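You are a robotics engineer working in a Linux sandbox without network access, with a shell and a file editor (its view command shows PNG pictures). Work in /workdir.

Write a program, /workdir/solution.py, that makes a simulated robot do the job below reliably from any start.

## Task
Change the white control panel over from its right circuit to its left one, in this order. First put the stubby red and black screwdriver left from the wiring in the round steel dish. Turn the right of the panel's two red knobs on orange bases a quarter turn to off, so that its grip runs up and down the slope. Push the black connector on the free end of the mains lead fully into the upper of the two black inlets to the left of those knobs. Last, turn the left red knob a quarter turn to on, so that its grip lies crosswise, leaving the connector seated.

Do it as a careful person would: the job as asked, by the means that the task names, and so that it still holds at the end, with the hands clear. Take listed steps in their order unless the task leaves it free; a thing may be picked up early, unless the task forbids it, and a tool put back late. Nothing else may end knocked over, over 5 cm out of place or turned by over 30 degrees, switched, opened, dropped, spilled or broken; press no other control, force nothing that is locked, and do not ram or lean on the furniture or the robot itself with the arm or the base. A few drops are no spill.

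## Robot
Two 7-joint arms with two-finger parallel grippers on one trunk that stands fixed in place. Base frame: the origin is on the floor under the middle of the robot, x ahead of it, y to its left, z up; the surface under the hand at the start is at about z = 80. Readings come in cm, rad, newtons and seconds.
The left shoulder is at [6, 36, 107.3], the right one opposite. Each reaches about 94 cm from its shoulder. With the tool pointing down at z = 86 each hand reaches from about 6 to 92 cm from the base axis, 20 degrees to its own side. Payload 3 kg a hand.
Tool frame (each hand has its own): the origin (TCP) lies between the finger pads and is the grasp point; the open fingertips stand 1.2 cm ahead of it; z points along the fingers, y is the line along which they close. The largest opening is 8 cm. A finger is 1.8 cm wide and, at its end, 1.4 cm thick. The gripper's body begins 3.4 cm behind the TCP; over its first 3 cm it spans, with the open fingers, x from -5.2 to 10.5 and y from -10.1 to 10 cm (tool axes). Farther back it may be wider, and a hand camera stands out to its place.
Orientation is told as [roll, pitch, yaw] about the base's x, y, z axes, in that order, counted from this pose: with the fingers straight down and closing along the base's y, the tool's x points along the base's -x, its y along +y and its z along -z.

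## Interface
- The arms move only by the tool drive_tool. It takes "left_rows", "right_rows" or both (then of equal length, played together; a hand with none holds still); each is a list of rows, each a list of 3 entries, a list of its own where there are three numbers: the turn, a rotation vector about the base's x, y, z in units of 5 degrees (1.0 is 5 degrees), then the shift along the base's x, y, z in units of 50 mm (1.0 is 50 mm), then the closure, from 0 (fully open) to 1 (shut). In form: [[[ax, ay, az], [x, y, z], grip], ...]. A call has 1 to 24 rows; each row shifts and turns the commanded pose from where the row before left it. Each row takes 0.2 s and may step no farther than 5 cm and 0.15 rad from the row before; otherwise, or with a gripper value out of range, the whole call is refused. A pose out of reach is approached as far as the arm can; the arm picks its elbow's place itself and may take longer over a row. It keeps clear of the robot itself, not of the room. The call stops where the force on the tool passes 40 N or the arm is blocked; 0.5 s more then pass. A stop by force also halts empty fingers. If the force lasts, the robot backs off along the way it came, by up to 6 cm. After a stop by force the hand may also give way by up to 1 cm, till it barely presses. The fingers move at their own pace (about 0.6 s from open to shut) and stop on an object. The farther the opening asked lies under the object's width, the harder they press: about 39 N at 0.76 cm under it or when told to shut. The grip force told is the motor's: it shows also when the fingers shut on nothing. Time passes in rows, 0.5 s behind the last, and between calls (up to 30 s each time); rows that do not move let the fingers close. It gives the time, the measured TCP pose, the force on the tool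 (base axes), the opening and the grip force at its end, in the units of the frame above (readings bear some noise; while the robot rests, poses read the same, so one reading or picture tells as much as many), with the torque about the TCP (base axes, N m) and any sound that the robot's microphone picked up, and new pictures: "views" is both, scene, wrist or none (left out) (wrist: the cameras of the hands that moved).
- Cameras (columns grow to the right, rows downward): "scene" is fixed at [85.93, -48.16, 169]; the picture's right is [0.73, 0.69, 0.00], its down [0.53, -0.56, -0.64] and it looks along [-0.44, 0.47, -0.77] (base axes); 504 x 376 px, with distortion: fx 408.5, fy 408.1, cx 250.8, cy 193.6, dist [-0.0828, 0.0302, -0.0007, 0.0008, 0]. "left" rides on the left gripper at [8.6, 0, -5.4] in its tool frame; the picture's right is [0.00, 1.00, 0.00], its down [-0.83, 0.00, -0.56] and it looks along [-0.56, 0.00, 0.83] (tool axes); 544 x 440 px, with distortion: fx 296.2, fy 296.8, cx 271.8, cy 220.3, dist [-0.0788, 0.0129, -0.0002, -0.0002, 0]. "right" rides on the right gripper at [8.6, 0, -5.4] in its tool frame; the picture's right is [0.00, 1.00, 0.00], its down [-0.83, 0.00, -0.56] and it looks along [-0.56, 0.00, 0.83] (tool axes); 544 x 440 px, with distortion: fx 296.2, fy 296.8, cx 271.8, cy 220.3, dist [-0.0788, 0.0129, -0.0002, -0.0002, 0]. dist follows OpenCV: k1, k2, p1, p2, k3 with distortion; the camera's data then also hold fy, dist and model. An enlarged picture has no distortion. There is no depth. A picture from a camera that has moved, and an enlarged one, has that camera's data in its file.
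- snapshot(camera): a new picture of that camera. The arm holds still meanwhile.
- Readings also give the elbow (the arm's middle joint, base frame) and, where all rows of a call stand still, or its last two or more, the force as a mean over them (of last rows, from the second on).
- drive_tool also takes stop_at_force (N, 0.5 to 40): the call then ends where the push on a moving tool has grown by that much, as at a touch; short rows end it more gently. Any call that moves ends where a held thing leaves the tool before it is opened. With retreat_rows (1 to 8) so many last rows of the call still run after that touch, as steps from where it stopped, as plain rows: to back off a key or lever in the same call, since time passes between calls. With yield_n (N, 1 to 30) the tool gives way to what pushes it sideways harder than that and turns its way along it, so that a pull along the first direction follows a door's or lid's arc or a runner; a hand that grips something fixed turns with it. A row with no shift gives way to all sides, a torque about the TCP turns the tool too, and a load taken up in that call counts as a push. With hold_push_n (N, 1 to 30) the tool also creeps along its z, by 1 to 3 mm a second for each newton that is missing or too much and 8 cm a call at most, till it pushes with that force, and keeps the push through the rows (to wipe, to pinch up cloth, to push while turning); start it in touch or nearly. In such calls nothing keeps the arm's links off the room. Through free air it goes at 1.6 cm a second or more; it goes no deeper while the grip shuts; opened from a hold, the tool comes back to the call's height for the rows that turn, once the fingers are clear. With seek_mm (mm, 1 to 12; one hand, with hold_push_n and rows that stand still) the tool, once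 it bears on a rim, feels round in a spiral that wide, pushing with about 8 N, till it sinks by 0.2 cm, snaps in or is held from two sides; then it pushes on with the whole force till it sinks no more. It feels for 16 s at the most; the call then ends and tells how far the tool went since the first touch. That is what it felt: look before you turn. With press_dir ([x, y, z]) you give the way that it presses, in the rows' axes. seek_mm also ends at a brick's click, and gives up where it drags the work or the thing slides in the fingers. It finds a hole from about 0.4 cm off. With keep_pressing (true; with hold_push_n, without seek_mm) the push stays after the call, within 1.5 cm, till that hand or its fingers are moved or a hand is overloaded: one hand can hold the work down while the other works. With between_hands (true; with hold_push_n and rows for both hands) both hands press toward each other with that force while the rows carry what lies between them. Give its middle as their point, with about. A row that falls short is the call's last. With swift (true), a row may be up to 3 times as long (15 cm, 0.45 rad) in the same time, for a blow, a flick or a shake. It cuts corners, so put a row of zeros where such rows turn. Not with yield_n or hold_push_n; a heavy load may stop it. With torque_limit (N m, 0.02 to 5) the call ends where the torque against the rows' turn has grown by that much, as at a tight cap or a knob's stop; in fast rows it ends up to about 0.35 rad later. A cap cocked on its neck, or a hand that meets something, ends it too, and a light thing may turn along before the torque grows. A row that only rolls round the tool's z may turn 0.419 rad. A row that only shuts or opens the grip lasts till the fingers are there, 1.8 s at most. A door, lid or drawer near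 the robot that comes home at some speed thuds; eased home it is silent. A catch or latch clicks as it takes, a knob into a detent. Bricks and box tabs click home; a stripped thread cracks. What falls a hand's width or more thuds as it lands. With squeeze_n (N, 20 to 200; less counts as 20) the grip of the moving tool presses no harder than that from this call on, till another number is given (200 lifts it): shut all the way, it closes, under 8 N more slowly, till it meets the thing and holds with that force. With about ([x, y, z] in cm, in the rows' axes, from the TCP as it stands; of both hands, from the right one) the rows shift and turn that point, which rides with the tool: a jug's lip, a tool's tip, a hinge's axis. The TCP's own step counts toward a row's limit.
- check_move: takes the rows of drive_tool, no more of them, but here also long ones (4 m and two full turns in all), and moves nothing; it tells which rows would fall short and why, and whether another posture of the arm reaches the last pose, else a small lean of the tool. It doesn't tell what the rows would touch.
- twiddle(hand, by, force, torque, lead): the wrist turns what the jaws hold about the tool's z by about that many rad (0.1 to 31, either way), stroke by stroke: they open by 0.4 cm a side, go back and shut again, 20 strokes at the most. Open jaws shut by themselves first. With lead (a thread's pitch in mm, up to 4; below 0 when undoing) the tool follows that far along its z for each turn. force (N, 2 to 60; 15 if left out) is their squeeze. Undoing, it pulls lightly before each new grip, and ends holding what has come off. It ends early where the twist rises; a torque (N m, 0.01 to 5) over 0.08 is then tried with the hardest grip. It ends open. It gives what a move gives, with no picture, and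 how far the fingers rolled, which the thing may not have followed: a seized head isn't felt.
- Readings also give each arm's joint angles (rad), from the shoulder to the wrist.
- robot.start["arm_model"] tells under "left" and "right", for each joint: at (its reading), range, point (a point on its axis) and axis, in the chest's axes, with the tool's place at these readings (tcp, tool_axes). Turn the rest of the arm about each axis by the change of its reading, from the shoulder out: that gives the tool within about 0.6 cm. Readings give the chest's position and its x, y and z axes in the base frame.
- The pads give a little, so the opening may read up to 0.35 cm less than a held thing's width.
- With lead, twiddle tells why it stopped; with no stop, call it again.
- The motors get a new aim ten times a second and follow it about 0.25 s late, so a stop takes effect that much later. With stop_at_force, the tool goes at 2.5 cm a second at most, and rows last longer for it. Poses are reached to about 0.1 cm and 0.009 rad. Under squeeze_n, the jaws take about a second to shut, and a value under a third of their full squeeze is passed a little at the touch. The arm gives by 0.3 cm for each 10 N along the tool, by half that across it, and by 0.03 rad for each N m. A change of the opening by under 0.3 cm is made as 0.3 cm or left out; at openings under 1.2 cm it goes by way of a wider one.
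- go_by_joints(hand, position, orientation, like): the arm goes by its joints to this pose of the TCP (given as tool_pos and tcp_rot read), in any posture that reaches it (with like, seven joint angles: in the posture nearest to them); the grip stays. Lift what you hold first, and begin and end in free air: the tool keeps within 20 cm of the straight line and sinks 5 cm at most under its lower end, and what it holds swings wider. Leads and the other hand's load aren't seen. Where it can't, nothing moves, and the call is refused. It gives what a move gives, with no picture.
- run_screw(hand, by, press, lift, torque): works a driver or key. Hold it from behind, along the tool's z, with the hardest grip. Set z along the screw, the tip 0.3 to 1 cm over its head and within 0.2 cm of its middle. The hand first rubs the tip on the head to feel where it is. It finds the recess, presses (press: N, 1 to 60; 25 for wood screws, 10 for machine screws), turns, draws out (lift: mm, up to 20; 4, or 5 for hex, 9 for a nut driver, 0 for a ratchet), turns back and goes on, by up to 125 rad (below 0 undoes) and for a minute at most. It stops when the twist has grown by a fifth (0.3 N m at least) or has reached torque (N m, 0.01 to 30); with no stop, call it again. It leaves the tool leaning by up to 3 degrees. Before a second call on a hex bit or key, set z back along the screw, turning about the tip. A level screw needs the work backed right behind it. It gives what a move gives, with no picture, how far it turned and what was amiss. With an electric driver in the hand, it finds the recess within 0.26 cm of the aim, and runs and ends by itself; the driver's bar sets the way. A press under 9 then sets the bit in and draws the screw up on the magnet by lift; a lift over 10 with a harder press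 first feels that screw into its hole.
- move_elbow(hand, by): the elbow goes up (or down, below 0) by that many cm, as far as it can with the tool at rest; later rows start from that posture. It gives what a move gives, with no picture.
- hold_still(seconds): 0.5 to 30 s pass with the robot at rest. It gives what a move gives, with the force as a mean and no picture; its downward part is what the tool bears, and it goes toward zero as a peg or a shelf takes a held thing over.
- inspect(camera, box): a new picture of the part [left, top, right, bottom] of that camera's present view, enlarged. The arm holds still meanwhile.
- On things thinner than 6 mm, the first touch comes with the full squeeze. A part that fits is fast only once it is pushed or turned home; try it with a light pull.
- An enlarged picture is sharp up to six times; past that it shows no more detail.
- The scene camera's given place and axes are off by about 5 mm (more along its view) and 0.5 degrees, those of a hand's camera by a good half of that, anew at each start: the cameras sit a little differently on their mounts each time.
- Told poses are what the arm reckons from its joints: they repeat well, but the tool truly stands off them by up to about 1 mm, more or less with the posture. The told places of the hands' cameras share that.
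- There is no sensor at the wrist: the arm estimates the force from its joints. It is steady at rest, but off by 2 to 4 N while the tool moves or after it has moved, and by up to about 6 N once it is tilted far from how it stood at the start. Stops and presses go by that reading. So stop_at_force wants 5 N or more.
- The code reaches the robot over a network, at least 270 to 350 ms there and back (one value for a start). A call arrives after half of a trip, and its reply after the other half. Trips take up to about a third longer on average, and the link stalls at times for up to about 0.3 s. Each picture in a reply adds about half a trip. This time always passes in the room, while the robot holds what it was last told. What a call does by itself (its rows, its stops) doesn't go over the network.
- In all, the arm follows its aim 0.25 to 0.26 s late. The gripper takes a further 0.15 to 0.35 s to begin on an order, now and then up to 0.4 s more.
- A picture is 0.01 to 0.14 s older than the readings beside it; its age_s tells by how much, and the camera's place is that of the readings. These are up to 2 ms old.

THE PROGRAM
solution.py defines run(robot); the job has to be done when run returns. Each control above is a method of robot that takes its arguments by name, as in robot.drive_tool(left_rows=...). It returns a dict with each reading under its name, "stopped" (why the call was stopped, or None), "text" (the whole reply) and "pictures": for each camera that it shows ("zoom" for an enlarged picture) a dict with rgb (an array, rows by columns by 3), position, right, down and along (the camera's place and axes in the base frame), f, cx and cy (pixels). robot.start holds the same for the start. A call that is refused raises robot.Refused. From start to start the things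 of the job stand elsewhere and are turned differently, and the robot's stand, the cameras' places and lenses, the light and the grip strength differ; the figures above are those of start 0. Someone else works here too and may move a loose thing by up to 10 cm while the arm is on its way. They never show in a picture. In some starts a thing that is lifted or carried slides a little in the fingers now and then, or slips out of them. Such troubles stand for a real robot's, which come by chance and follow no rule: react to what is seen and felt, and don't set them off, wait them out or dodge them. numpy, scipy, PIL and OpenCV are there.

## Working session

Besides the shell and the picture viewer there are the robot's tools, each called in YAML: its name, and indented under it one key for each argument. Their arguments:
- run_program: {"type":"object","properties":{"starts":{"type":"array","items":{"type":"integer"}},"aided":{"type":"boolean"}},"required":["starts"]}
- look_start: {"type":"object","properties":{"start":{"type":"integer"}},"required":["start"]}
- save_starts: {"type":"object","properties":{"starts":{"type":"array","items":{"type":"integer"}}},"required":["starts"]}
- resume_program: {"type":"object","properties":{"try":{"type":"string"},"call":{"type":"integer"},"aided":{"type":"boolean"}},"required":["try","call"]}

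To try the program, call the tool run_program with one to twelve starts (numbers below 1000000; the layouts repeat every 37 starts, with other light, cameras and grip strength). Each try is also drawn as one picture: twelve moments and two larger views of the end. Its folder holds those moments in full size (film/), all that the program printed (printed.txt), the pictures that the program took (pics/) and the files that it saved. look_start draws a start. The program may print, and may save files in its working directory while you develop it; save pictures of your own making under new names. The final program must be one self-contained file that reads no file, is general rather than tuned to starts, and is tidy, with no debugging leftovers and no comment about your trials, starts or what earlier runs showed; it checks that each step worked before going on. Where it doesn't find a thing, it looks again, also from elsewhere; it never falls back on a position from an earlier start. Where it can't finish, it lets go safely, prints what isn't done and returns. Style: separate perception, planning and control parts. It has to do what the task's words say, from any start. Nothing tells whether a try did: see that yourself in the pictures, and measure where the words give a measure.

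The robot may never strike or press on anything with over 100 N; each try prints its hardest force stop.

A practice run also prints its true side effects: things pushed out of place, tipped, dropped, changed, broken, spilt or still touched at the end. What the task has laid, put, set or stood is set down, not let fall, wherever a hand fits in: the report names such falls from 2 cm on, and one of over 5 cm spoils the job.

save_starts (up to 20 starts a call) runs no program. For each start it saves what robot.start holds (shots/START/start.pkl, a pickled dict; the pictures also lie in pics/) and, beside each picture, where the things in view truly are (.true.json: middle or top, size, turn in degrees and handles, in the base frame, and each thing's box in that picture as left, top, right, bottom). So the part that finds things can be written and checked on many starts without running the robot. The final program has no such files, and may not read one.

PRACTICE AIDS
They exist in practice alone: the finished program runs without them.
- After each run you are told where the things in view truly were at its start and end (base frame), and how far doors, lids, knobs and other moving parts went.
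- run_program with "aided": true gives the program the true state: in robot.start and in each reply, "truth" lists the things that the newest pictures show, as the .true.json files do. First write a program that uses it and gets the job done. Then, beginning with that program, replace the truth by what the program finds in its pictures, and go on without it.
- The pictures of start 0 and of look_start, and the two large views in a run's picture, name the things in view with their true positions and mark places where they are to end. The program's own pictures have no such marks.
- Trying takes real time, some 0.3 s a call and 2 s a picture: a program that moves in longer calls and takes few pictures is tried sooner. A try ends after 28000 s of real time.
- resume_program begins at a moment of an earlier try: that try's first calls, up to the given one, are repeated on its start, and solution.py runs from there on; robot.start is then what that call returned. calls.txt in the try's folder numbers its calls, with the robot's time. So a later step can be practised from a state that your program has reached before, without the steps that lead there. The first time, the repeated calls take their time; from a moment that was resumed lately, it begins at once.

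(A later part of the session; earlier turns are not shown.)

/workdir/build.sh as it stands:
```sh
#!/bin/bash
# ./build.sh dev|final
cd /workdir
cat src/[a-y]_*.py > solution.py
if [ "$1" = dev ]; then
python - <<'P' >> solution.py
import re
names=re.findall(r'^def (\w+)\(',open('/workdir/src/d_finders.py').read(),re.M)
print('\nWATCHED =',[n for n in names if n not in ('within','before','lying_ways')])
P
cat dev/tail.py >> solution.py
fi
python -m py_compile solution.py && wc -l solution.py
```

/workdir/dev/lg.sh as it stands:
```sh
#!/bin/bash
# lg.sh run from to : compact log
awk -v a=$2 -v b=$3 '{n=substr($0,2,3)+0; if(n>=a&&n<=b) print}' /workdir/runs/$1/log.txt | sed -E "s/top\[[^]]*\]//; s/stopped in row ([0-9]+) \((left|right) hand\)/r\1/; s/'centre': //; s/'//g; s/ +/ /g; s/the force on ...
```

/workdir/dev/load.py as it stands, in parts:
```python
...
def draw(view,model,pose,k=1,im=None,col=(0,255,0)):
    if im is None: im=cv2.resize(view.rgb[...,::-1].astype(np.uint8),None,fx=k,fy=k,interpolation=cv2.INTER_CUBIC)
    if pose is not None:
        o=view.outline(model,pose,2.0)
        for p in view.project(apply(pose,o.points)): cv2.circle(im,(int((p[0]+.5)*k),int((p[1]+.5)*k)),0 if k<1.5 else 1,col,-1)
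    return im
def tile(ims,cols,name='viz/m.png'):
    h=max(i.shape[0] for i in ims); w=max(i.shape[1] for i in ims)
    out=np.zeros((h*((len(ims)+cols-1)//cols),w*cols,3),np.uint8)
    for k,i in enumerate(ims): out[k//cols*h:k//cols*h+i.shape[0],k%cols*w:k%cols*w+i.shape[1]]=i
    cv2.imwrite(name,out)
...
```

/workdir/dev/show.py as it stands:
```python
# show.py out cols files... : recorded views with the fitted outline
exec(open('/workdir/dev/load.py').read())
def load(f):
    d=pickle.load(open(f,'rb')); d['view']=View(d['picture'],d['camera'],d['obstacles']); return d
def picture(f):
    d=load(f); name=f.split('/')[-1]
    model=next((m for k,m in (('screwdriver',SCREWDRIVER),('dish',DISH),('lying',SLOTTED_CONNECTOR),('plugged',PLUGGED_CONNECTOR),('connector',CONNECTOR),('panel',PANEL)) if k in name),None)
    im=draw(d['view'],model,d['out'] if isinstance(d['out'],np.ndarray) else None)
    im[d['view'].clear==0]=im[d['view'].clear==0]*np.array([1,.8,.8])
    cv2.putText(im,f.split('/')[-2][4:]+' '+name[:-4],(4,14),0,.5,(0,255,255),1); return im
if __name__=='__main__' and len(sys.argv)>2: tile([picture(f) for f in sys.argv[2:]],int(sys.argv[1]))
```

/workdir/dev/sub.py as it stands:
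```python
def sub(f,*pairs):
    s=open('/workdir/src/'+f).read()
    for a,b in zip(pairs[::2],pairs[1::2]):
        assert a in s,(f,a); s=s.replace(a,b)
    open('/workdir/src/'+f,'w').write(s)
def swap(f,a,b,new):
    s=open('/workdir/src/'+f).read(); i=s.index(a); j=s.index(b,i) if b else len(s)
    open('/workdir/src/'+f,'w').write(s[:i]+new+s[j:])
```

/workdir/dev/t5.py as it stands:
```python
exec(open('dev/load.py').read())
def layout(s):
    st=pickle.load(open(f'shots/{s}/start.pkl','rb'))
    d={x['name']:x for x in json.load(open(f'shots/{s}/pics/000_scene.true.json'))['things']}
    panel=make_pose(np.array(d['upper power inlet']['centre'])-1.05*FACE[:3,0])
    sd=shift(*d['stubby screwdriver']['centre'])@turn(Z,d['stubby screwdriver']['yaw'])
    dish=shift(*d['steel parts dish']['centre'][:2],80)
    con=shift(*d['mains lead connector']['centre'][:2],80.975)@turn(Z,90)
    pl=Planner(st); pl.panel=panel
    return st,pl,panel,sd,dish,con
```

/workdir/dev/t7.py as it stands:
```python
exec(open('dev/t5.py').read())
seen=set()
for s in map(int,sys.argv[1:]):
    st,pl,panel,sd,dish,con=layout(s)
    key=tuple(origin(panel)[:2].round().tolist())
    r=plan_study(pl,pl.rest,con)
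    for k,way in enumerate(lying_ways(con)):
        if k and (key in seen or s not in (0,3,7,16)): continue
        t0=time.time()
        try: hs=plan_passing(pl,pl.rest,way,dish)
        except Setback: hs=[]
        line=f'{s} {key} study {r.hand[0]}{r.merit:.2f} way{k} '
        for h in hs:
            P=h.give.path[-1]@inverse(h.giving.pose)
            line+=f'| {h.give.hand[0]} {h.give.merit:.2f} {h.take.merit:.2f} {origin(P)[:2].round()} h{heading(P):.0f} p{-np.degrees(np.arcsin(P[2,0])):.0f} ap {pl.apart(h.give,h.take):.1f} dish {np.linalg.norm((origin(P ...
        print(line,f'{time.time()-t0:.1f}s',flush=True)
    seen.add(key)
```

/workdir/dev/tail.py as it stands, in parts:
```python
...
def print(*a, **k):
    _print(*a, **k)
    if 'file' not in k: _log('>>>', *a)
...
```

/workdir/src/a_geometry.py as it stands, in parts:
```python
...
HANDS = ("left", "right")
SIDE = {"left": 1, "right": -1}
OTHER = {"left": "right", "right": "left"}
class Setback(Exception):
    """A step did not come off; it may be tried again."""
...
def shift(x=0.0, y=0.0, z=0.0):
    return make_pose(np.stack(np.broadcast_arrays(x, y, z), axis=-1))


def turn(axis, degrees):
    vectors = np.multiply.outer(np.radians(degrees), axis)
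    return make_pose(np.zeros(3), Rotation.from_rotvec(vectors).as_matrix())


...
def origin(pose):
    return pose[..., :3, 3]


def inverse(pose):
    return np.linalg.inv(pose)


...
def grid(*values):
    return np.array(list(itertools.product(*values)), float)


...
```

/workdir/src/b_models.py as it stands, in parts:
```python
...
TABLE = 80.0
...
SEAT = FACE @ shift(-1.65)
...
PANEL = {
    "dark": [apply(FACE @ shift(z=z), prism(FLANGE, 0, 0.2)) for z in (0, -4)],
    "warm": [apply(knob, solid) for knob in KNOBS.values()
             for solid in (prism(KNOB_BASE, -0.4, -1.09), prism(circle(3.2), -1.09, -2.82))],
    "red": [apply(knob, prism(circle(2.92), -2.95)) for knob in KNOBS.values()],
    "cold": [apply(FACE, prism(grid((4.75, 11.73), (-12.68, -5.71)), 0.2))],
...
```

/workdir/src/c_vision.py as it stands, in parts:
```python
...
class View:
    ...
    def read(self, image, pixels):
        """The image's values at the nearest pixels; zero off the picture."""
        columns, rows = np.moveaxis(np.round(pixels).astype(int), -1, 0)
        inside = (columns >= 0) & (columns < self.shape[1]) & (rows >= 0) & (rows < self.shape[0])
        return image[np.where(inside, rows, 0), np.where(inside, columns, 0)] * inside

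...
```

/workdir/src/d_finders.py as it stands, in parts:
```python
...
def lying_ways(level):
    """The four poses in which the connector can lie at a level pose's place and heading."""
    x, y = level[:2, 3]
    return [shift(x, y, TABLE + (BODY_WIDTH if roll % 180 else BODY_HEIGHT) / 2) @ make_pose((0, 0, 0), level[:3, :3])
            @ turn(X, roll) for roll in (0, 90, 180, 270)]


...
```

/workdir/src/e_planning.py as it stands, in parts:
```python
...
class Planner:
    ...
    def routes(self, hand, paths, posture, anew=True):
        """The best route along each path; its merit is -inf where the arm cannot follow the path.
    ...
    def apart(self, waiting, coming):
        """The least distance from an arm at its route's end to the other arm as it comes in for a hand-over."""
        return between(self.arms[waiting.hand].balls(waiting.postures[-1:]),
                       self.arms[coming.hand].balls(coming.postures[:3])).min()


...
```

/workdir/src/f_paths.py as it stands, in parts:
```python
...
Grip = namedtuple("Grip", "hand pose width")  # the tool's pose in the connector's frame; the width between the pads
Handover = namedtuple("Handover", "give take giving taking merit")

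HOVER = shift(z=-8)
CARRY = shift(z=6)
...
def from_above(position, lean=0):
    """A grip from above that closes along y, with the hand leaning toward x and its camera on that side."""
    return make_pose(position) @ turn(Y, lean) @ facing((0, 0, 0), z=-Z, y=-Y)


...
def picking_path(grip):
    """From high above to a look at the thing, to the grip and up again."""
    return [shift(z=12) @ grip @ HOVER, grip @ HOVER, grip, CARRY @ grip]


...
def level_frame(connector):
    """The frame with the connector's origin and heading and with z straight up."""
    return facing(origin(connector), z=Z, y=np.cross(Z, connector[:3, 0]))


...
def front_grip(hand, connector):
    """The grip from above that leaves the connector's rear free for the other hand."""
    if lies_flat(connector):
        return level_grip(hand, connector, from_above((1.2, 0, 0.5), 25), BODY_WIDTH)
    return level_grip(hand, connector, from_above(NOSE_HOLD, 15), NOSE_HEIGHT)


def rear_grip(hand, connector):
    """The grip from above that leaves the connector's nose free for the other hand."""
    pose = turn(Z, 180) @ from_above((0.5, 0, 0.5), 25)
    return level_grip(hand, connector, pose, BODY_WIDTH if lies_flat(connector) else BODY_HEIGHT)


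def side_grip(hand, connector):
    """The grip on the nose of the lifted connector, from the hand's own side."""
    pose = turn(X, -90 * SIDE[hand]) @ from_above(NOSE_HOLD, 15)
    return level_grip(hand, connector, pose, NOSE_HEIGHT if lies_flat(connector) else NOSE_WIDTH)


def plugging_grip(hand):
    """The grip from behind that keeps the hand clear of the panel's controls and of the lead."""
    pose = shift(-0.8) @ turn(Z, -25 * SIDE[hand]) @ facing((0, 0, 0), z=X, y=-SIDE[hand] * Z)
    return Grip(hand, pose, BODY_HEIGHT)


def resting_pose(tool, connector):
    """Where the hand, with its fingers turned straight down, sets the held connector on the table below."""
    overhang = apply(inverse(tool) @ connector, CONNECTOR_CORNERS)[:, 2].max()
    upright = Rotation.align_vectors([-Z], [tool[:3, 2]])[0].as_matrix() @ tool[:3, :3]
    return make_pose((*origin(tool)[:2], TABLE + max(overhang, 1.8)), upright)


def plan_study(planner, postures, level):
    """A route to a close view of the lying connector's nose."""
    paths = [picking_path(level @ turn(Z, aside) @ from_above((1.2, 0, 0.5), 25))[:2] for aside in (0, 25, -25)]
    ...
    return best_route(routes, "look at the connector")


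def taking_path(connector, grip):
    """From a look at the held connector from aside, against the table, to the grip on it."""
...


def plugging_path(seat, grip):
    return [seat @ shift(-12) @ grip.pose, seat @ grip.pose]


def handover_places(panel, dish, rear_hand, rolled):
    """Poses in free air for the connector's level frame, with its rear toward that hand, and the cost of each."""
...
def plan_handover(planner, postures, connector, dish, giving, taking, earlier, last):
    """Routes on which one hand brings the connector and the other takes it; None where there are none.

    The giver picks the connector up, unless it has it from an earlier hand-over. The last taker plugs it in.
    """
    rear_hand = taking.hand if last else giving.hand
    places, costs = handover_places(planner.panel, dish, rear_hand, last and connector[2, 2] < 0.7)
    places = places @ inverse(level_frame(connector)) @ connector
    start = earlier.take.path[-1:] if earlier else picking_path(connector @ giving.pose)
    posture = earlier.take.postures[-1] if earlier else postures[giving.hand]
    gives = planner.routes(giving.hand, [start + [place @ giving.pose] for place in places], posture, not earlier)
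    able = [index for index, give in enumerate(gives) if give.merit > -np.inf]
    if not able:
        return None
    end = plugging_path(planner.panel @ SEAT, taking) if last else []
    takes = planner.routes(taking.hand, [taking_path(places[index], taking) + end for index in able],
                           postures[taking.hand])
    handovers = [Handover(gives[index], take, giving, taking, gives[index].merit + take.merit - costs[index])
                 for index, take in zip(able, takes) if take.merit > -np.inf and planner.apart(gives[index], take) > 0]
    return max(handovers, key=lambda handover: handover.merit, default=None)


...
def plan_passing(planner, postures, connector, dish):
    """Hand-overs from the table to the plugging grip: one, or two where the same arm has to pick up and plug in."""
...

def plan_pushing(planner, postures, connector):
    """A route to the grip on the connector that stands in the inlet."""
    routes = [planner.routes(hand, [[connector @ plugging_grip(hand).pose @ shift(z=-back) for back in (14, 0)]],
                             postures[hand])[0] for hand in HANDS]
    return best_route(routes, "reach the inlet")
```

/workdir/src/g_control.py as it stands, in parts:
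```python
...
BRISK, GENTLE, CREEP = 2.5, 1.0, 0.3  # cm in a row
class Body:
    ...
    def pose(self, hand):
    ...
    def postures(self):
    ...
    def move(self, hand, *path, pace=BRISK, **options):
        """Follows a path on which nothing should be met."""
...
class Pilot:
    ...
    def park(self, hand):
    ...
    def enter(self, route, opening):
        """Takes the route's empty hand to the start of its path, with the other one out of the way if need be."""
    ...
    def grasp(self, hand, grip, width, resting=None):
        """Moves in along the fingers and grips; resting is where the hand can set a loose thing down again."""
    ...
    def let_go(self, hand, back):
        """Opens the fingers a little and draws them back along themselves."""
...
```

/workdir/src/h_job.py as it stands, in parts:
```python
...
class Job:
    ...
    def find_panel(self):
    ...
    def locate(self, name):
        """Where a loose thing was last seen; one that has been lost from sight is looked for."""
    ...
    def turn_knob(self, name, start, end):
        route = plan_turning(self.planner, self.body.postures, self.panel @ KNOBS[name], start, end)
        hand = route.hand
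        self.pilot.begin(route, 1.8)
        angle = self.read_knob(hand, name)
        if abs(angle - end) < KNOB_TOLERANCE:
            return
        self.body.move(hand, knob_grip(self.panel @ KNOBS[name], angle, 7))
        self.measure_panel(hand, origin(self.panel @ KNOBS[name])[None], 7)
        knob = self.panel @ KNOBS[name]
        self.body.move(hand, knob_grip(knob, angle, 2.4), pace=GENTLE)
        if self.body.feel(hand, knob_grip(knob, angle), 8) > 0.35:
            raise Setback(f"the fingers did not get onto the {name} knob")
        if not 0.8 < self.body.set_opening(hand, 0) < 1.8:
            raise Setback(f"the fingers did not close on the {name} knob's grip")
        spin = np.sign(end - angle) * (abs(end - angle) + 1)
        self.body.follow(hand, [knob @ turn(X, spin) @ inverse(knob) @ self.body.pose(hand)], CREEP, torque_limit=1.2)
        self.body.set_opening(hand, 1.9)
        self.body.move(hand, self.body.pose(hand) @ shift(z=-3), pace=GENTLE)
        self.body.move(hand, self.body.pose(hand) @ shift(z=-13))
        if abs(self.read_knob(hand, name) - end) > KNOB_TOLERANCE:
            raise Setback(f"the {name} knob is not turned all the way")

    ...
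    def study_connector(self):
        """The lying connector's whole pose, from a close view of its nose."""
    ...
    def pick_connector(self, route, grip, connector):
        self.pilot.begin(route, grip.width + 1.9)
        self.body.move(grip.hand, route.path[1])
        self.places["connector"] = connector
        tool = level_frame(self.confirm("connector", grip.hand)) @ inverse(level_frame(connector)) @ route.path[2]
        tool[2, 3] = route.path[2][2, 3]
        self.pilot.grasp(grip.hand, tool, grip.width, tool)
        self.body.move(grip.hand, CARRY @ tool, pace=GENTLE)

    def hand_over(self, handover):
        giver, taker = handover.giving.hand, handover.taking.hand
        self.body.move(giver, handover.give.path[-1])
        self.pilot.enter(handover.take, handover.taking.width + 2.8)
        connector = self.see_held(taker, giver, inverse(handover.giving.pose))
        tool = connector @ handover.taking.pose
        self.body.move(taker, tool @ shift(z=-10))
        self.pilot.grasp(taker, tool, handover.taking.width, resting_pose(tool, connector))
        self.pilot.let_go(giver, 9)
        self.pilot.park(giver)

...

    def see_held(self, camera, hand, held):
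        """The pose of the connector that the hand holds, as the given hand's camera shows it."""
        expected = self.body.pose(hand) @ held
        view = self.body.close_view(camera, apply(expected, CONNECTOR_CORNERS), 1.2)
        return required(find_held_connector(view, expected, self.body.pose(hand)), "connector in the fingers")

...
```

```bash
cd /workdir && cat > dev/t11.py <<'E'
exec(open('dev/t5.py').read())
st,pl,panel,sd,dish,con=layout(7)
g0,g3,g2=rear_grip('left',con),side_grip('right',con),plugging_grip('left')
print('pick',pl.routes('left',[picking_path(con@g0.pose)],pl.rest['left'])[0].merit)
print('plug',pl.routes('left',[plugging_path(panel@SEAT,g2)],pl.rest['left'])[0].merit)
opts=grid((-26,-33),(0,),(-90,-70,-50,-30,-10,10,30,50),(20,))
x,y,h,p=opts.T
places=shift(panel[0,3]+x,panel[1,3]/2+y,99)@turn(Z,h)@turn(Y,p)
a=pl.routes('left',[picking_path(con@g0.pose)+[P@g0.pose] for P in places],pl.rest['left'])
b=pl.routes('right',[taking_path(P,g3) for P in places],pl.rest['right'])
b2=pl.routes('right',[taking_path(P,g3)[1:] for P in places],pl.rest['right'])
c=pl.routes('left',[taking_path(P,g2)+plugging_path(panel@SEAT,g2) for P in places],pl.rest['left'])
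for o,i,j,j2,k in zip(opts,a,b,b2,c): print(o,'give %.2f take %.2f (%.2f) apart %.1f  take2 %.2f apart %.1f'%(i.merit,j.merit,j2.merit,pl.apart(i,j),k.merit,pl.apart(j,k)))
E
python dev/t11.py
```

```text
pick -inf
plug 0.5550728244319174
[-26.   0. -90.  20.] give -inf take 0.45 (0.37) apart -0.7  take2 -inf apart 6.4
[-26.   0. -70.  20.] give -inf take -inf (-inf) apart 1.1  take2 -inf apart 6.9
[-26.   0. -50.  20.] give -inf take -inf (0.15) apart -0.9  take2 0.50 apart 3.0
[-26.   0. -30.  20.] give -inf take -inf (-0.14) apart 0.6  take2 0.29 apart 6.4
[-26.   0. -10.  20.] give -inf take -inf (-inf) apart 0.7  take2 0.10 apart 6.4
[-26.   0.  10.  20.] give -inf take -inf (-inf) apart -3.6  take2 -inf apart 8.7
[-26.   0.  30.  20.] give -inf take -inf (-inf) apart -4.1  take2 -inf apart 12.4
[-26.   0.  50.  20.] give -inf take -inf (-inf) apart 4.1  take2 -inf apart 18.9
[-33.   0. -90.  20.] give -inf take 0.54 (0.46) apart -1.3  take2 -inf apart 6.4
[-33.   0. -70.  20.] give -inf take -inf (0.04) apart 0.9  take2 0.55 apart 6.5
[-33.   0. -50.  20.] give -inf take -inf (-inf) apart -1.6  take2 0.30 apart 2.6
[-33.   0. -30.  20.] give -inf take -inf (-inf) apart 3.7  take2 0.10 apart 28.3
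[-33.   0. -10.  20.] give -inf take -inf (-inf) apart 0.6  take2 -inf apart 6.4
[-33.   0.  10.  20.] give -inf take -inf (-inf) apart -2.9  take2 -inf apart 7.9
[-33.   0.  30.  20.] give -inf take -inf (-inf) apart -3.7  take2 -inf apart 10.0
[-33.   0.  50.  20.] give -inf take -inf (-inf) apart -4.1  take2 -inf apart 7.2
```

```bash
cd /workdir && cat > dev/t11.py <<'E'
exec(open('dev/t5.py').read())
st,pl,panel,sd,dish,con=layout(7)
print(pl.arms['left'].low,pl.arms['left'].high,pl.rest)
g0,g3,g2=rear_grip('left',con),side_grip('right',con),plugging_grip('left')
for P in picking_path(con@g0.pose):
    r=pl.routes('left',[[P]],pl.rest['left'])[0]; print(r.merit,r.postures)
for h in (-90,-70,-50,-30):
  for flip in (0,180):
    P=shift(52,12,99)@turn(Z,h)@turn(Y,20)
    g=g3._replace(pose=g3.pose@turn(Z,flip))
    print(h,flip,[(round(r.merit,2),r.postures[0]) for r in pl.routes('right',[[q] for q in taking_path(P,g)[::2]],pl.rest['right'])])
E
python dev/t11.py | sed 's/np.float64//g; s/array//g'
```

```text
[-1.9  -1.73 -1.3   0.5  -2.86 -0.58 -3.65] [1.9  1.73 1.3  3.04 2.86 3.12 2.08] {'left': ([-0.29, -0.67, -0.24,  2.24, -0.15,  1.56, -0.48]), 'right': ([ 0.21, -0.81, -0.55,  2.22, -0.39,  1.65, -0.22])}
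0.44670885149899636 [[-1.03 -0.17  0.83  2.42 -0.43  0.79  1.67]]
0.19048170972252182 [[ 0.46  0.18 -0.69  2.46 -0.64  0.54  1.91]]
0.3700139944323029 [[ 0.65  0.56 -0.87  2.45 -0.06  0.24  1.5 ]]
0.3456579007899335 [[ 0.59  0.3  -0.88  2.46 -0.49  0.42  1.75]]
-90 0 [((0.68), ([ 0.38, -0.14,  0.69,  2.25, -0.92,  0.91,  0.11])), ((0.45), ([ 0.69,  0.38,  0.28,  2.27, -2.43,  1.34,  1.5 ]))]
-90 180 [((0.51), ([ 0.82, -0.28, -0.09,  2.57,  2.21,  0.56, -0.21])), ((0.48), ([ 0.85,  0.37,  0.13,  2.26, -2.4 ,  1.3 , -1.6 ]))]
-70 0 [((0.66), ([ 0.78, -0.25,  0.1 ,  2.44, -1.11,  0.52, -0.11])), ((-inf), ([-0.95, -1.73,  1.3 ,  2.81,  0.56, -0.58,  0.84]))]
-70 180 [((0.64), ([ 0.98, -0.15, -0.51,  2.45,  1.6 ,  0.95, -0.01])), ((-inf), ([ 0.33,  0.68,  0.61,  2.55,  0.2 , -0.58,  1.57]))]
-50 0 [((0.6), ([ 0.85, -0.24, -0.21,  2.5 , -1.14,  0.11, -0.51])), ((0.13), ([-0.41,  0.78,  1.11,  2.23,  2.69,  0.93,  1.49]))]
-50 180 [((0.67), ([ 0.76,  0.16, -0.49,  2.11,  1.35,  1.46,  0.01])), ((0.07), ([-0.  ,  0.46,  0.7 ,  2.26,  2.79,  1.08, -1.34]))]
-30 0 [((0.6), ([ 0.35, -0.19,  0.42,  2.42,  1.19,  0.17, -2.89])), ((0.14), ([-0.43,  0.85,  1.11,  2.1 ,  2.12,  0.75,  1.9 ]))]
-30 180 [((0.66), ([ 0.33,  0.48, -0.08,  1.62,  1.11,  1.76,  0.04])), ((0.54), ([ 0.34,  0.43,  0.26,  2.16,  2.35,  1.18, -0.93]))]
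```

```bash
cd /workdir && python - <<'E'
exec(open('dev/sub.py').read())
sub('f_paths.py','''    pose = turn(Z, 180) @ from_above((0.5, 0, 0.5), 25)
''','''    pose = from_above((-0.5, 0, 0.5), -30)
''','''    rear_hand = taking.hand if last else giving.hand
    places, costs = handover_places(planner.panel, dish, rear_hand, last and connector[2, 2] < 0.7)
''','''    simple = last and not earlier and connector[2, 2] > 0.7
    places, costs = handover_places(planner.panel, dish, taking.hand if last else giving.hand, not simple)
''')
E
python dev/t7.py 7; python - <<'E'
exec(open('/workdir/dev/t5.py').read())
st,pl,panel,sd,dish,con=layout(7)
for h in plan_passing(pl,pl.rest,con,dish):
    print((h.give.path[-1]@inverse(h.giving.pose))[:3]); print(h.give.postures); print(h.take.postures)
E
```

```text
7 (82.0, 25.0) study l0.67 way0  10.8s
7 (82.0, 25.0) study l0.67 way1  18.1s
7 (82.0, 25.0) study l0.67 way2  17.1s
7 (82.0, 25.0) study l0.67 way3  13.9sTraceback (most recent call last):
  File "<stdin>", line 3, in <module>
  File "<string>", line 190, in plan_passing
Setback: no arm can take the connector to the inlet
```

```bash
cd /workdir && cat > dev/t11.py <<'E'
exec(open('dev/t5.py').read())
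st,pl,panel,sd,dish,con=layout(7)
g0,g3,g2=rear_grip('left',con),side_grip('right',con),plugging_grip('left')
print('pick',pl.routes('left',[picking_path(con@g0.pose)],pl.rest['left'])[0].merit)
opts=grid((-29,),(0,),(-75,-45,-15,15,45),(20,),(0,-45,-90))
x,y,h,p,r=opts.T
places=shift(panel[0,3]+x,panel[1,3]/2+y,99)@turn(Z,h)@turn(Y,p)@turn(X,r)
a=pl.routes('left',[picking_path(con@g0.pose)+[P@g0.pose] for P in places],pl.rest['left'])
b=pl.routes('right',[taking_path(P,g3) for P in places],pl.rest['right'])
b2=pl.routes('right',[taking_path(P,g3)[1:] for P in places],pl.rest['right'])
c=pl.routes('left',[taking_path(P,g2)+plugging_path(panel@SEAT,g2) for P in places],pl.rest['left'])
for o,i,j,j2,k in zip(opts,a,b,b2,c): print(o[2:],'give %.2f take %.2f (%.2f) apart %.1f  take2 %.2f apart %.1f'%(i.merit,j.merit,j2.merit,pl.apart(i,j),k.merit,pl.apart(j,k)))
E
python dev/t11.py
```

```text
pick 0.6121361109165588
[-75.  20.   0.] give -inf take 0.15 (0.10) apart -2.0  take2 -inf apart 6.4
[-75.  20. -45.] give -inf take -inf (0.10) apart -1.2  take2 -inf apart 6.4
[-75.  20. -90.] give 0.13 take 0.65 (0.64) apart 1.0  take2 0.44 apart 6.4
[-45.  20.   0.] give 0.13 take -inf (0.18) apart 3.0  take2 0.35 apart 4.5
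[-45.  20. -45.] give -inf take 0.64 (0.60) apart 0.0  take2 0.23 apart 6.4
[-45.  20. -90.] give -inf take -inf (0.63) apart -1.7  take2 0.02 apart 6.4
[-15.  20.   0.] give 0.46 take -inf (-inf) apart 1.0  take2 0.17 apart 6.4
[-15.  20. -45.] give 0.09 take 0.62 (0.61) apart 1.0  take2 -inf apart 6.4
[-15.  20. -90.] give -inf take -inf (-inf) apart -2.0  take2 -inf apart 7.9
[15. 20.  0.] give 0.50 take -inf (-inf) apart -3.0  take2 -inf apart 10.3
[ 15.  20. -45.] give 0.31 take 0.51 (0.49) apart 1.0  take2 -inf apart 15.0
[ 15.  20. -90.] give -inf take -inf (-inf) apart 5.2  take2 -inf apart 2.2
[45. 20.  0.] give 0.54 take -inf (-inf) apart -3.8  take2 -inf apart 11.5
[ 45.  20. -45.] give 0.36 take -inf (-inf) apart -0.2  take2 -inf apart 4.8
[ 45.  20. -90.] give -inf take -inf (-inf) apart -1.0  take2 -inf apart -6.0
```

```bash
cd /workdir && python - <<'E'
exec(open('dev/sub.py').read())
sub('f_paths.py','Handover = namedtuple("Handover", "give take giving taking merit")\n','Passing = namedtuple("Passing", "grips routes merit")\n')
swap('f_paths.py','def plugging_path','def plan_pushing','''def handover_places(panel, dish, plugging_hand, simple):
    """Poses in free air for the connector's level frame, with its rear toward that hand, and the cost of each."""
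    pitches, rolls = ((20,), (0,)) if simple else ((0, 20, 45), (0, 30, -30, 60, -60, 90, -90))
    x, y, heading, pitch, roll = grid((-26, -33), (-10, 0, 10), (15, 35, 55, 75), pitches, rolls).T
    places = (shift(panel[0, 3] + x, panel[1, 3] / 2 + y, TABLE + 19) @ turn(Z, -SIDE[plugging_hand] * heading)
              @ turn(Y, pitch) @ turn(X, roll))
    from_dish = np.linalg.norm(origin(places)[:, :2] - origin(dish)[:2], axis=1)
    return places, 0.002 * np.abs(heading - 55) + 0.002 * np.abs(pitch - 20) + 0.02 * np.maximum(25 - from_dish, 0)


def passings(planner, postures, connector, dish, grips):
    """The ways to pick the connector up, to pass it through these grips at one place and to plug it in."""
    first, last, seat = grips[0], grips[-1], planner.panel @ SEAT
    places, costs = handover_places(planner.panel, dish, last.hand, len(grips) == 2 and connector[2, 2] > 0.7)
    places = places @ inverse(level_frame(connector)) @ connector
    ways = [(place, Passing(grips, [], -cost)) for place, cost in zip(places, costs)]
    for grip in grips:
        if grip is first:
            paths = [picking_path(connector @ grip.pose) + [place @ grip.pose] for place, _ in ways]
        else:
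            plugging = [seat @ shift(-12) @ grip.pose, seat @ grip.pose] if grip is last else []
            paths = [taking_path(place, grip) + plugging for place, _ in ways]
        routes = planner.routes(grip.hand, paths, postures[grip.hand]) if paths else []
        ways = [(place, Passing(grips, way.routes + [route], way.merit + min(route.merit, 0.4) + 0.2 * route.merit))
                for (place, way), route in zip(ways, routes)
                if route.merit > -np.inf and (grip is first or planner.apart(way.routes[-1], route) > 0)]
    return [way for _, way in ways]


def plan_passing(planner, postures, connector, dish):
    """From the table to the inlet with one hand-over, or with two where the same arm has to do both ends."""
    direct = [(front_grip(hand, connector), plugging_grip(OTHER[hand])) for hand in HANDS]
    relayed = [(rear_grip(hand, connector), side_grip(OTHER[hand], connector), plugging_grip(hand)) for hand in HANDS]
    for choices in (direct, relayed):
        ways = [way for grips in choices for way in passings(planner, postures, connector, dish, grips)]
        if ways:
            return max(ways, key=lambda way: way.merit)
    raise Setback("no arm can take the connector to the inlet")


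''')
swap('h_job.py','    def hand_over','    def see_held','''    def hand_over(self, giving, taking, route):
        """Passes the connector from one grip to the next, whose hand comes by that route."""
        self.pilot.enter(route, taking.width + 2.8)
        connector = self.see_held(taking.hand, giving.hand, inverse(giving.pose))
        tool = connector @ taking.pose
        self.body.move(taking.hand, tool @ shift(z=-10))
        self.pilot.grasp(taking.hand, tool, taking.width, resting_pose(tool, connector))
        self.pilot.let_go(giving.hand, 9)
        self.pilot.park(giving.hand)

    def take_connector(self):
        """Picks the connector up and passes it on until a hand has it in the plugging grip; returns that grip."""
        dish, connector = self.locate("dish"), self.study_connector()
        grips, routes, _ = plan_passing(self.planner, self.body.postures, connector, dish)
        self.pick_connector(routes[0], grips[0], connector)
        for (giving, taking), route in zip(itertools.pairwise(grips), routes[1:]):
            self.hand_over(giving, taking, route)
        return grips[-1]

''')
sub('h_job.py','''        self.body.move(grip.hand, CARRY @ tool, pace=GENTLE)
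''','''        self.body.move(grip.hand, CARRY @ tool, pace=GENTLE)
        self.body.move(grip.hand, route.path[-1])
''')
E
cat > dev/t7.py <<'E'
exec(open('dev/t5.py').read())
seen=set()
for s in map(int,sys.argv[1:]):
    st,pl,panel,sd,dish,con=layout(s)
    key=tuple(origin(panel)[:2].round().tolist())
    r=plan_study(pl,pl.rest,con)
    for k,way in enumerate(lying_ways(con)):
        if k and (key in seen or s not in (0,3,7,16)): continue
        t0=time.time()
        try: w=plan_passing(pl,pl.rest,way,dish)
        except Setback: w=None
        line=f'{s} {key} study {r.hand[0]}{r.merit:.2f} way{k} '
        if w:
            P=w.routes[0].path[-1]@inverse(w.grips[0].pose)
            line+=' '.join(f'{q.hand[0]}{q.merit:.2f}' for q in w.routes)+f' {origin(P)[:2].round()} h{heading(P):.0f} p{-np.degrees(np.arcsin(P[2,0])):.0f} top {P[:3,2]} dish {np.linalg.norm((origin(P)-origin(dish))[:2]):.0f} '
        print(line,f'{time.time()-t0:.1f}s',flush=True)
    seen.add(key)
E
export OMP_NUM_THREADS=1; python dev/t7.py 7 > /tmp/a.txt 2>&1 & python dev/t7.py 3 5 > /tmp/b.txt 2>&1; wait; cat /tmp/a.txt /tmp/b.txt
```

```text
7 (82.0, 25.0) study l0.67 way0 l0.55 r0.65 l0.47 [56.  3.] h-55 p45 top [0.91 0.21 0.35] dish 23  27.1s
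7 (82.0, 25.0) study l0.67 way1 l0.47 r0.53 l0.58 [56. 13.] h-35 p45 top [ 0.21 -0.76  0.61] dish 24  32.1s
7 (82.0, 25.0) study l0.67 way2 l0.55 r0.65 l0.50 [56.  3.] h-55 p45 top [-0.91 -0.21 -0.35] dish 23  37.0s
7 (82.0, 25.0) study l0.67 way3 l0.44 r0.66 l0.22 [56.  3.] h-75 p45 top [ 0.32  0.72 -0.61] dish 23  31.4s
3 (87.0, 10.0) study l0.67 way0 l0.59 r0.36 [54.  5.] h55 p20 top [0.2  0.28 0.94] dish 29  1.5s
3 (87.0, 10.0) study l0.67 way1 l0.60 r0.36 [54.  5.] h55 p20 top [ 0.81 -0.36  0.47] dish 29  28.9s
3 (87.0, 10.0) study l0.67 way2 l0.54 r0.33 [54. 15.] h75 p20 top [-0.88  0.06 -0.47] dish 39  18.1s
3 (87.0, 10.0) study l0.67 way3 l0.60 r0.39 [61. 15.] h55 p20 top [-0.81  0.36 -0.47] dish 41  20.7s
5 (82.0, 5.0) study l0.67 way0 l0.59 r0.56 [56. -7.] h55 p20 top [0.2  0.28 0.94] dish 28  1.4s
```

```bash
cd /workdir && sed -i 's/abs(end - angle) + 1)/abs(end - angle) + 2)/' src/h_job.py && ./build.sh dev
```

```text
1448 solution.py
```

run_program:
  starts: [7,5]
  aided: true

```text
start 7: the program ran to its end; ended at 322 s after 134 calls; force stops 0; side effects: none; picture: runs/018_start7/film.png
truly, at the start (base frame, cm): stubby screwdriver middle [30.9, 38.9, 81.6], turned -83.0 degrees; steel parts dish middle [33.0, 3.6, 82.1], turned 62.0 degrees; right isolator knob middle [79.1, 7.4, 100.6], turned to 90.0 degrees (shut 0.0, open 90.0); mains lead connector middle [52.8, 54.4, 81.0], turned 0.0 degrees; upper power inlet middle [82.4, 25.1, 99.6], turned -90.0 degrees; left isolator knob middle [79.0, 15.7, 100.6], turned to 0.0 degrees (shut 0.0, open 90.0); fifth selector knob middle [85.0, 6.8, 105.3], turned to 0.0 degrees (shut 0.0, open 45.0); fourth selector knob middle [85.0, 13.5, 105.3], turned to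 0.0 degrees (shut 0.0, open 45.0)
truly, at the end (base frame, cm): stubby screwdriver middle [33.1, 3.1, 83.0], turned -104.0 degrees; steel parts dish middle [33.0, 3.6, 82.1], turned 62.0 degrees; right isolator knob middle [79.1, 7.4, 100.6], turned to -0.0 degrees (shut 0.0, open 90.0); mains lead connector middle [80.5, 25.1, 101.5], turned -90.0 degrees; upper power inlet middle [82.4, 25.1, 99.6], turned -90.0 degrees; left isolator knob middle [79.0, 15.7, 100.5], turned to 90.0 degrees (shut 0.0, open 90.0)
truly, parts that move: right isolator knob turns from 0 (shut) to 90 (open) degrees: 90 at the start, -0 to 90 on the way, -0 at the end; left isolator knob turns from 0 (shut) to 90 (open) degrees: 0 at the start, 0 to 90 on the way, 90 at the end; fifth selector knob turns from 0 (shut) to 45 (open) degrees: 0 at the start, 0 to 0 on the way, 0 at the end; fourth selector knob turns from 0 (shut) to 45 (open) degrees: 0 at the start, 0 to 0 on the way, 0 at the end; third selector knob turns from 0 (shut) to 45 (open) degrees: 0 at the start, 0 to 0 on the way, 0 at the end; earth leakage switch turns from 0 (shut) to 76 (open) degrees: -0 at the start, -0 to -0 on the way, -0 at the end; twelfth breaker switch turns from 0 (shut) to 76 (open) degrees: -0 at the start, -0 to -0 on the way, -0 at the end; eleventh breaker switch turns from 0 (shut) to 76 (open) degrees: -0 at the start, -0 to -0 on the way, -0 at the end
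Setback: what the right hand held slipped out
The job is done.
calls 134 clock 322.1 real 454

start 5: the program ran to its end; ended at 150 s after 71 calls; force stops 0; side effects: none; picture: runs/018_start5/film.png
truly, at the start (base frame, cm): stubby screwdriver middle [44.9, 5.1, 81.6], turned -43.0 degrees; steel parts dish middle [29.4, 1.1, 82.1], turned -89.0 degrees; right isolator knob middle [79.1, -12.6, 100.6], turned to 90.0 degrees (shut 0.0, open 90.0); mains lead connector middle [52.8, 34.4, 81.0], turned 0.0 degrees; upper power inlet middle [82.4, 5.1, 99.6], turned -90.0 degrees; left isolator knob middle [79.0, -4.3, 100.6], turned to 0.0 degrees (shut 0.0, open 90.0); fifth selector knob middle [85.0, -13.2, 105.3], turned to 0.0 degrees (shut 0.0, open 45.0); fourth selector knob middle [85.0, -6.5, 105.3], turned to 0.0 degrees (shut 0.0, open 45.0); steel armature plate middle [73.6, -5.1, 92.0], turned -90.0 degrees; earth leakage switch middle [90.2, -7.5, 109.5], turned to -0.0 degrees (shut 0.0, open 76.0); third selector knob middle [85.0, 0.2, 105.3], turned to 0.0 degrees (shut 0.0, open 45.0); twelfth breaker switch middle [90.2, -5.4, 109.5], turned to -0.0 degrees (shut 0.0, open 76.0); eleventh breaker switch middle [90.2, -3.6, 109.5], turned to -0.0 degrees (shut 0.0, open 76.0); orange earth leakage test button middle [92.8, -7.4, 111.6], slid to -0.0 (shut 0.0, open 0.2); supply changeover knob middle [81.0, -22.1, 90.5], turned to -45.0 degrees (shut -45.0, open 45.0); tenth breaker switch middle [90.2, -1.8, 109.5], turned to -0.0 degrees (shut 0.0, open 76.0)
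truly, at the end (base frame, cm): stubby screwdriver middle [29.2, 1.6, 83.0], turned -72.0 degrees; steel parts dish middle [29.4, 1.1, 82.1], turned -89.0 degrees; right isolator knob middle [79.1, -12.6, 100.6], turned to 90.0 degrees (shut 0.0, open 90.0); mains lead connector middle [52.8, 34.4, 81.0], turned 0.0 degrees; upper power inlet middle [82.4, 5.1, 99.6], turned -90.0 degrees; left isolator knob middle [79.0, -4.3, 100.6], turned to 0.0 degrees (shut 0.0, open 90.0)
truly, parts that move: right isolator knob turns from 0 (shut) to 90 (open) degrees: 90 at the start, 90 to 90 on the way, 90 at the end; left isolator knob turns from 0 (shut) to 90 (open) degrees: 0 at the start, 0 to 0 on the way, 0 at the end; fifth selector knob turns from 0 (shut) to 45 (open) degrees: 0 at the start, 0 to 0 on the way, 0 at the end; fourth selector knob turns from 0 (shut) to 45 (open) degrees: 0 at the start, 0 to 0 on the way, 0 at the end; earth leakage switch turns from 0 (shut) to 76 (open) degrees: -0 at the start, -0 to -0 on the way, -0 at the end; third selector knob turns from 0 (shut) to 45 (open) degrees: 0 at the start, 0 to 0 on the way, 0 at the end; twelfth breaker switch turns from 0 (shut) to 76 (open) degrees: -0 at the start, -0 to -0 on the way, -0 at the end; eleventh breaker switch turns from 0 (shut) to 76 (open) degrees: -0 at the start, -0 to -0 on the way, -0 at the end
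Setback: the panel was not seen
Setback: the panel was not seen
Setback: the panel was not seen
Setback: the panel was not seen
Setback: the panel was not seen
Setback: the panel was not seen
Setback: the panel was not seen
Setback: the panel was not seen
Not done: turn the right knob off; plug the connector into the upper inlet; turn the left knob on
calls 71 clock 150.2 real 150
```

```bash
cd /workdir && dev/lg.sh 018_start7 66 134 | grep -v "refine_panel\|look \|go_by"; dev/lg.sh 018_start5 20 33
```

```text
[ 66 170.9] pick_connector drive l [52.76 51.96 85.13] F [0.1 0.4 0.9] T0.08 w 4.61 
[ 67 174.6] pick_connector drive l stop_at_force=9 [52.73 53.89 81.85] F [-1.3 0.5 0.3] T0.28 w 4.61 
[ 68 176.2] pick_connector drive l [52.72 53.89 81.86] F [-0.3 0.7 0. ] T0.08 w 2.74 
[ 69 178.3] pick_connector drive l [52.69 53.87 87.7 ] F [ 0.2 -1. -1. ] T0.32 w 2.74 
[ 70 183.4] pick_connector drive l [55.93 2.91 99.49] F [-1.7 -2.1 -2.5] T0.35 w 2.74 
[ 72 189.1] hand_over drive r [ 59.61 -7.77 112.23] F [ 0. -1.2 0.4] T0.29 w 4.28 
[ 73 189.1] find_held_connector [55.54 2.31 98.66] h-53.4 p44.1 [[(0.95, 128)]] {[55.5, 2.4, 98.6], yaw: -94.0, tilt: 45} err [ 0.04 -0.09 0.06]
[ 74 192.8] hand_over drive r [ 57.29 -8.75 101.13] F [-2.3 -3. -1.1] T0.62 w 4.28 
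[ 75 194.3] hand_over drive r [56.93 -3.21 98.53] F [-1.6 -4. -1. ] T0.73 w 4.28 
[ 76 197.8] hand_over drive r stop_at_force=9 [56.81 0.28 97.03] F [-0.5 -2.2 -0.8] T0.58 w 4.28 
[ 77 200.0] hand_over drive r [56.74 0.28 97. ] F [-3.4 -3.2 -0.9] T0.58 w 1.48 
[ 78 201.7] hand_over drive l [55.89 2.92 99.48] F [-1.5 -1.9 -2. ] T0.41 w 4.25 
[ 79 203.7] hand_over drive l [ 61.18 7.07 105.46] F [-2. -2.4 -0.9] T0.28 w 4.25 
[ 80 205.4] hand_over drive l [ 59.12 10.14 112.5 ] F [-1.9 -2.4 -1.8] T0.09 w 4.25 
[ 83 214.8] hand_over drive l [ 56.43 18.27 105.82] F [-2.4 -2.9 -6.2] T1.00 w 4.75 
[ 84 214.8] find_held_connector [55.64 2.62 98.82] h-52.8 p44.9 [[(0.96, 101)]] {[55.6, 2.4, 98.6], yaw: -94.0, tilt: 45} err [0.04 0.22 0.22]
[ 85 217.7] hand_over drive l [ 51.69 11.6 103.2 ] F [-1.6 -1.7 -6.2] T0.80 w 4.75 
[ 86 219.2] hand_over drive l [ 53.87 6.44 100.95] F [ 0. -1.6 -4.9] T0.68 w 4.75 
[ 87 222.8] hand_over drive l stop_at_force=9 [55.28 3.09 99.45] F [-1.2 -0.9 -6.1] T0.84 w 4.75 
[ 88 224.5] hand_over drive l [55.24 3.08 99.43] F [-2.1 -0.8 -5.1] T0.69 w 1.94 
[ 89 226.2] hand_over drive r [56.82 0.26 97.02] F [-3. -2.2 0.2] T0.57 w 2.99 
[ 90 228.3] hand_over drive r [ 57.22 -7.93 100.69] F [-3. -3. -0.4] T0.82 w 2.99 
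[ 92 236.8] insert drive l [ 76.91 28.07 105.35] F [-0.2 -0.7 -6. ] T0.68 w 1.94 
[ 93 236.8] find_held_connector [ 77.53 27.98 104.72] h-0.1 p46.0 [[(0.84, 103)]] {[77.6, 27.9, 104.5], yaw: -90.0, tilt: 44} err [-0.07 0.08 0.22]
[ 94 239.0] insert drive l [ 76.77 25.07 105.48] F [ 1.4 -0.3 -4.9] T0.39 w 1.94 
[ 97 241.9] insert drive l [ 78.33 25.32 103.87] F [-0.8 0.2 -4.5] T0.58 w 1.94 
[ 98 242.9] insert drive l [ 78.42 25.37 103.7 ] F [ 0.5 -0.2 -4.8] T0.47 w 1.94 
[ 99 244.7] insert drive l stop_at_force=12 [ 78.75 25.38 103.3 ] F [-0.6 -0.7 -4.2] T0.62 w 1.94 STOP r4: force
[100 250.9] insert drive l hold_push_n=18 seek_mm=5 [ 79.71 25.23 102.41] F [ 0.3 0.9 -3.8] T0.71 w 1.94 STOP r3: it sank and bears again, or is held from [the left tool went since the first
[101 254.1] press_home drive l hold_push_n=30 [ 79.82 25.28 102.32] F [-30. 2. 10.9] T0.64 w 1.94 [heard: snap] (HEARD, snap) grip 38
[102 256.6] press_home drive l [ 79.81 25.31 102.33] F [ 0.4 1.3 -4.3] T0.71 w 3.46 
[103 259.4] press_home drive l [ 73.13 30.34 109.01] F [ 0.6 -0.5 -4.4] T0.72 w 3.46 
[108 269.3] find_plugged_connector [ 80.53 25.1 101.55] h0.2 p46.1 [[(0.92, 77), (0.92, 77)]] {[80.5, 25.1, 101.5], yaw: -90.0, tilt: 44} err [ 0.03 -0. 0.05] standoff 0.06
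[109 272.8] turn_knob drive r [ 73.96 8.15 117.18] F [-1.9 -0.8 -2.2] T0.72 w 7.99 
[112 282.3] turn_knob drive r [ 66.91 13.64 113.08] F [-0.1 0. 0.6] T0.11 w 1.8 
[114 282.3] knob_angle -0.74349594 [] 
[115 285.4] turn_knob drive r [ 73.08 14.8 106.8 ] F [-1.4 -0.6 1.4] T0.22 w 1.8 
[118 288.7] turn_knob drive r [ 76.22 15.33 103.57] F [-1.3 0.4 -0.1] T0.36 w 1.8 
[119 291.4] turn_knob drive r stop_at_force=8 [ 77.82 15.73 101.87] F [-0.9 -1.7 1.3] T0.09 w 1.8 
[120 293.1] turn_knob drive r [ 77.83 15.52 101.84] F [-3.2 -6.2 -0.3] T0.35 w 1.37 
[121 296.7] turn_knob drive r torque_limit=1.2 [ 77.65 15.63 101.68] F [-7.6 -9.4 1.7] T0.62 w 1.37 [heard: click] (HEARD, click) 
[122 298.8] turn_knob drive r [ 77.65 15.63 101.68] F [-0.6 -0.8 0. ] T0.14 w 1.84 
[123 300.5] turn_knob drive r [ 75.42 16.03 103.6 ] F [-0.1 0.6 -0.9] T0.22 w 1.84 
[124 302.7] turn_knob drive r [ 65.33 16.1 111.74] F [-0.7 0. -0.1] T0.32 w 1.84 
[126 302.7] knob_angle 90.70094 [] 
[131 313.4] find_plugged_connector [ 80.53 25.08 101.58] h0.2 p46.1 [[(0.91, 76), (0.91, 76)]] {[80.5, 25.1, 101.5], yaw: -90.0, tilt: 44} err [ 0.03 -0.02 0.08] standoff 0.05
[132 316.3] drive r [ 75.76 10.99 110.25] F [-4.3 -2.3 -1.2] T1.00 w 7.99 
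[133 318.2] drive r [ 75.06 5.14 111.6 ] F [-2.4 -2.5 -1.6] T0.57 w 7.99 
[134 322.1] >>> The job is done.
[ 20 45.2] lay_in_dish drive r [28.62 4.02 97.33] F [-0.5 0.5 -0.5] T0.08 w 5.0 
[ 21 48.4] look go_by r [ 33.44 1.46 108.67] F [-0.7 2. -1. ] T0.27 w 5.0 
[ 22 50.3] look drive r [ 33.44 1.47 108.64] F [-0.9 1.8 -0.8] T0.26 w 7.99 
[ 23 50.3] find_screwdriver [29.2 1.59 81.66] h-73.3 p0.1 [[(0.95, 38), (0.95, 38)]] {[29.2, 1.6, 83.0], yaw: -72.0, tilt: 0} err [ 0. -0.01 -1.34]
[ 23 50.3] find_dish [29.81 0.93 80. ] h-0.0 p0.0 [[(0.6, 101), (0.22, 101)]] {[29.4, 1.1, 82.1], yaw: -89.0, tilt: 0} err [ 0.41 -0.17 -2.1 ]
[ 23 50.3] screwdriver_is_in True [] {[29.2, 1.6, 83.0], yaw: -72.0, tilt: 0}
[ 24 55.1] turn_knob go_by r [ 64.22 -12.87 111.68] F [ 2.7 -0.9 -0.4] T0.28 w 7.99 
[ 25 57.3] turn_knob drive r [ 64.21 -12.86 111.67] F [ 2.7 -0.9 -0.5] T0.29 w 1.84 
[ 26 57.3] refine_panel None [[(0.41, 308)]] {[82.4, 5.1, 99.6], yaw: -90.0, tilt: 44}
[ 26 57.3] >>> Setback: the panel was not seen
[ 27 59.7] persist drive r [ 64.21 -12.86 111.67] F [ 2.7 -1. -0.3] T0.30 w 3.35 
[ 28 61.5] persist drive r [ 59.66 -12.78 115.45] F [ 2.3 -0.1 -1.2] T0.09 w 3.35 
[ 29 64.2] persist go_by r [ 34.03 -57.01 124. ] F [-0.2 0.7 0.7] T0.10 w 3.35 
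[ 30 67.3] turn_knob go_by r [ 64.28 -12.73 111.68] F [ 2.1 -0.9 -0.2] T0.38 w 3.35 
[ 31 68.8] turn_knob drive r [ 64.26 -12.78 111.69] F [ 1.6 -1.2 -0.8] T0.43 w 1.84 
[ 32 68.8] refine_panel None [[(0.35, 306)]] {[82.4, 5.1, 99.6], yaw: -90.0, tilt: 44}
[ 32 68.8] >>> Setback: the panel was not seen
[ 33 71.1] persist drive r [ 64.26 -12.78 111.69] F [ 1.7 -1. -0.8] T0.43 w 3.35 
```

```bash
cd /workdir && dev/lg.sh 018_start5 0 4; python - <<'E'
exec(open('/workdir/dev/show.py').read().split("if __name__")[0])
d=load('runs/018_start5/v026_refine_panel.pkl'); v=d['view']
P=find_panel(v); print(origin(d['args'][0]),heading(d['args'][0]),None if P is None else (origin(P),heading(P)),LOG)
tile([picture('runs/018_start5/v000_find_panel.pkl'),draw(v,PANEL,d['args'][0])],2)
E
```

```text
[ 0 0.0] find_panel [ 80.58 4.76 100.31] h-0.2 p0.0 [[(0.92, 115), (0.92, 114)]] 
[ 1 2.3] look go_by l [ 40.64 22.88 114.7 ] F [ 0.5 -1.2 -0.7] T0.22 w 7.99 
[ 2 2.3] find_mount [ 8.77 0.16 -5.62] h89.9 p-0.0 [[(0.86, 218)]] 
[ 2 2.3] find_screwdriver [45.02 5.11 81.66] h-43.4 p-0.0 [[(0.97, 31), (0.64, 28)]] {[44.9, 5.1, 81.6], yaw: -43.0, tilt: 0} err [0.12 0.01 0.06]
[ 2 2.3] find_dish None [[(0.41, 83), (0.35, 84)]] {[29.4, 1.1, 82.1], yaw: -89.0, tilt: 0}
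[ 2 2.3] find_connector [52.93 34.5 81.09] h90.0 p-0.0 [[(0.97, 29), (0.97, 29)]] {[52.8, 34.4, 81.0], yaw: 0.0, tilt: 90} err [0.13 0.1 0.09]
[ 3 6.0] look go_by r [ 40.49 -17.12 114.71] F [-0.6 1.1 -0.1] T0.38 w 7.99 
[ 4 6.0] find_mount [ 8.7 0.03 -5.68] h89.9 p-0.0 [[(0.81, 218)]] 
[ 4 6.0] find_dish [29.34 1. 80. ] h-0.0 p-0.0 [[(0.58, 84), (0.1, 84)]] {[29.4, 1.1, 82.1], yaw: -89.0, tilt: 0} err [-0.06 -0.1 -2.1 ]
[ 80.58   4.76 100.31] -0.174027863821214 (array([ 82.03,   4.87, 100.3 ]), np.float64(-0.18234506208280318)) [[0.73]]
```

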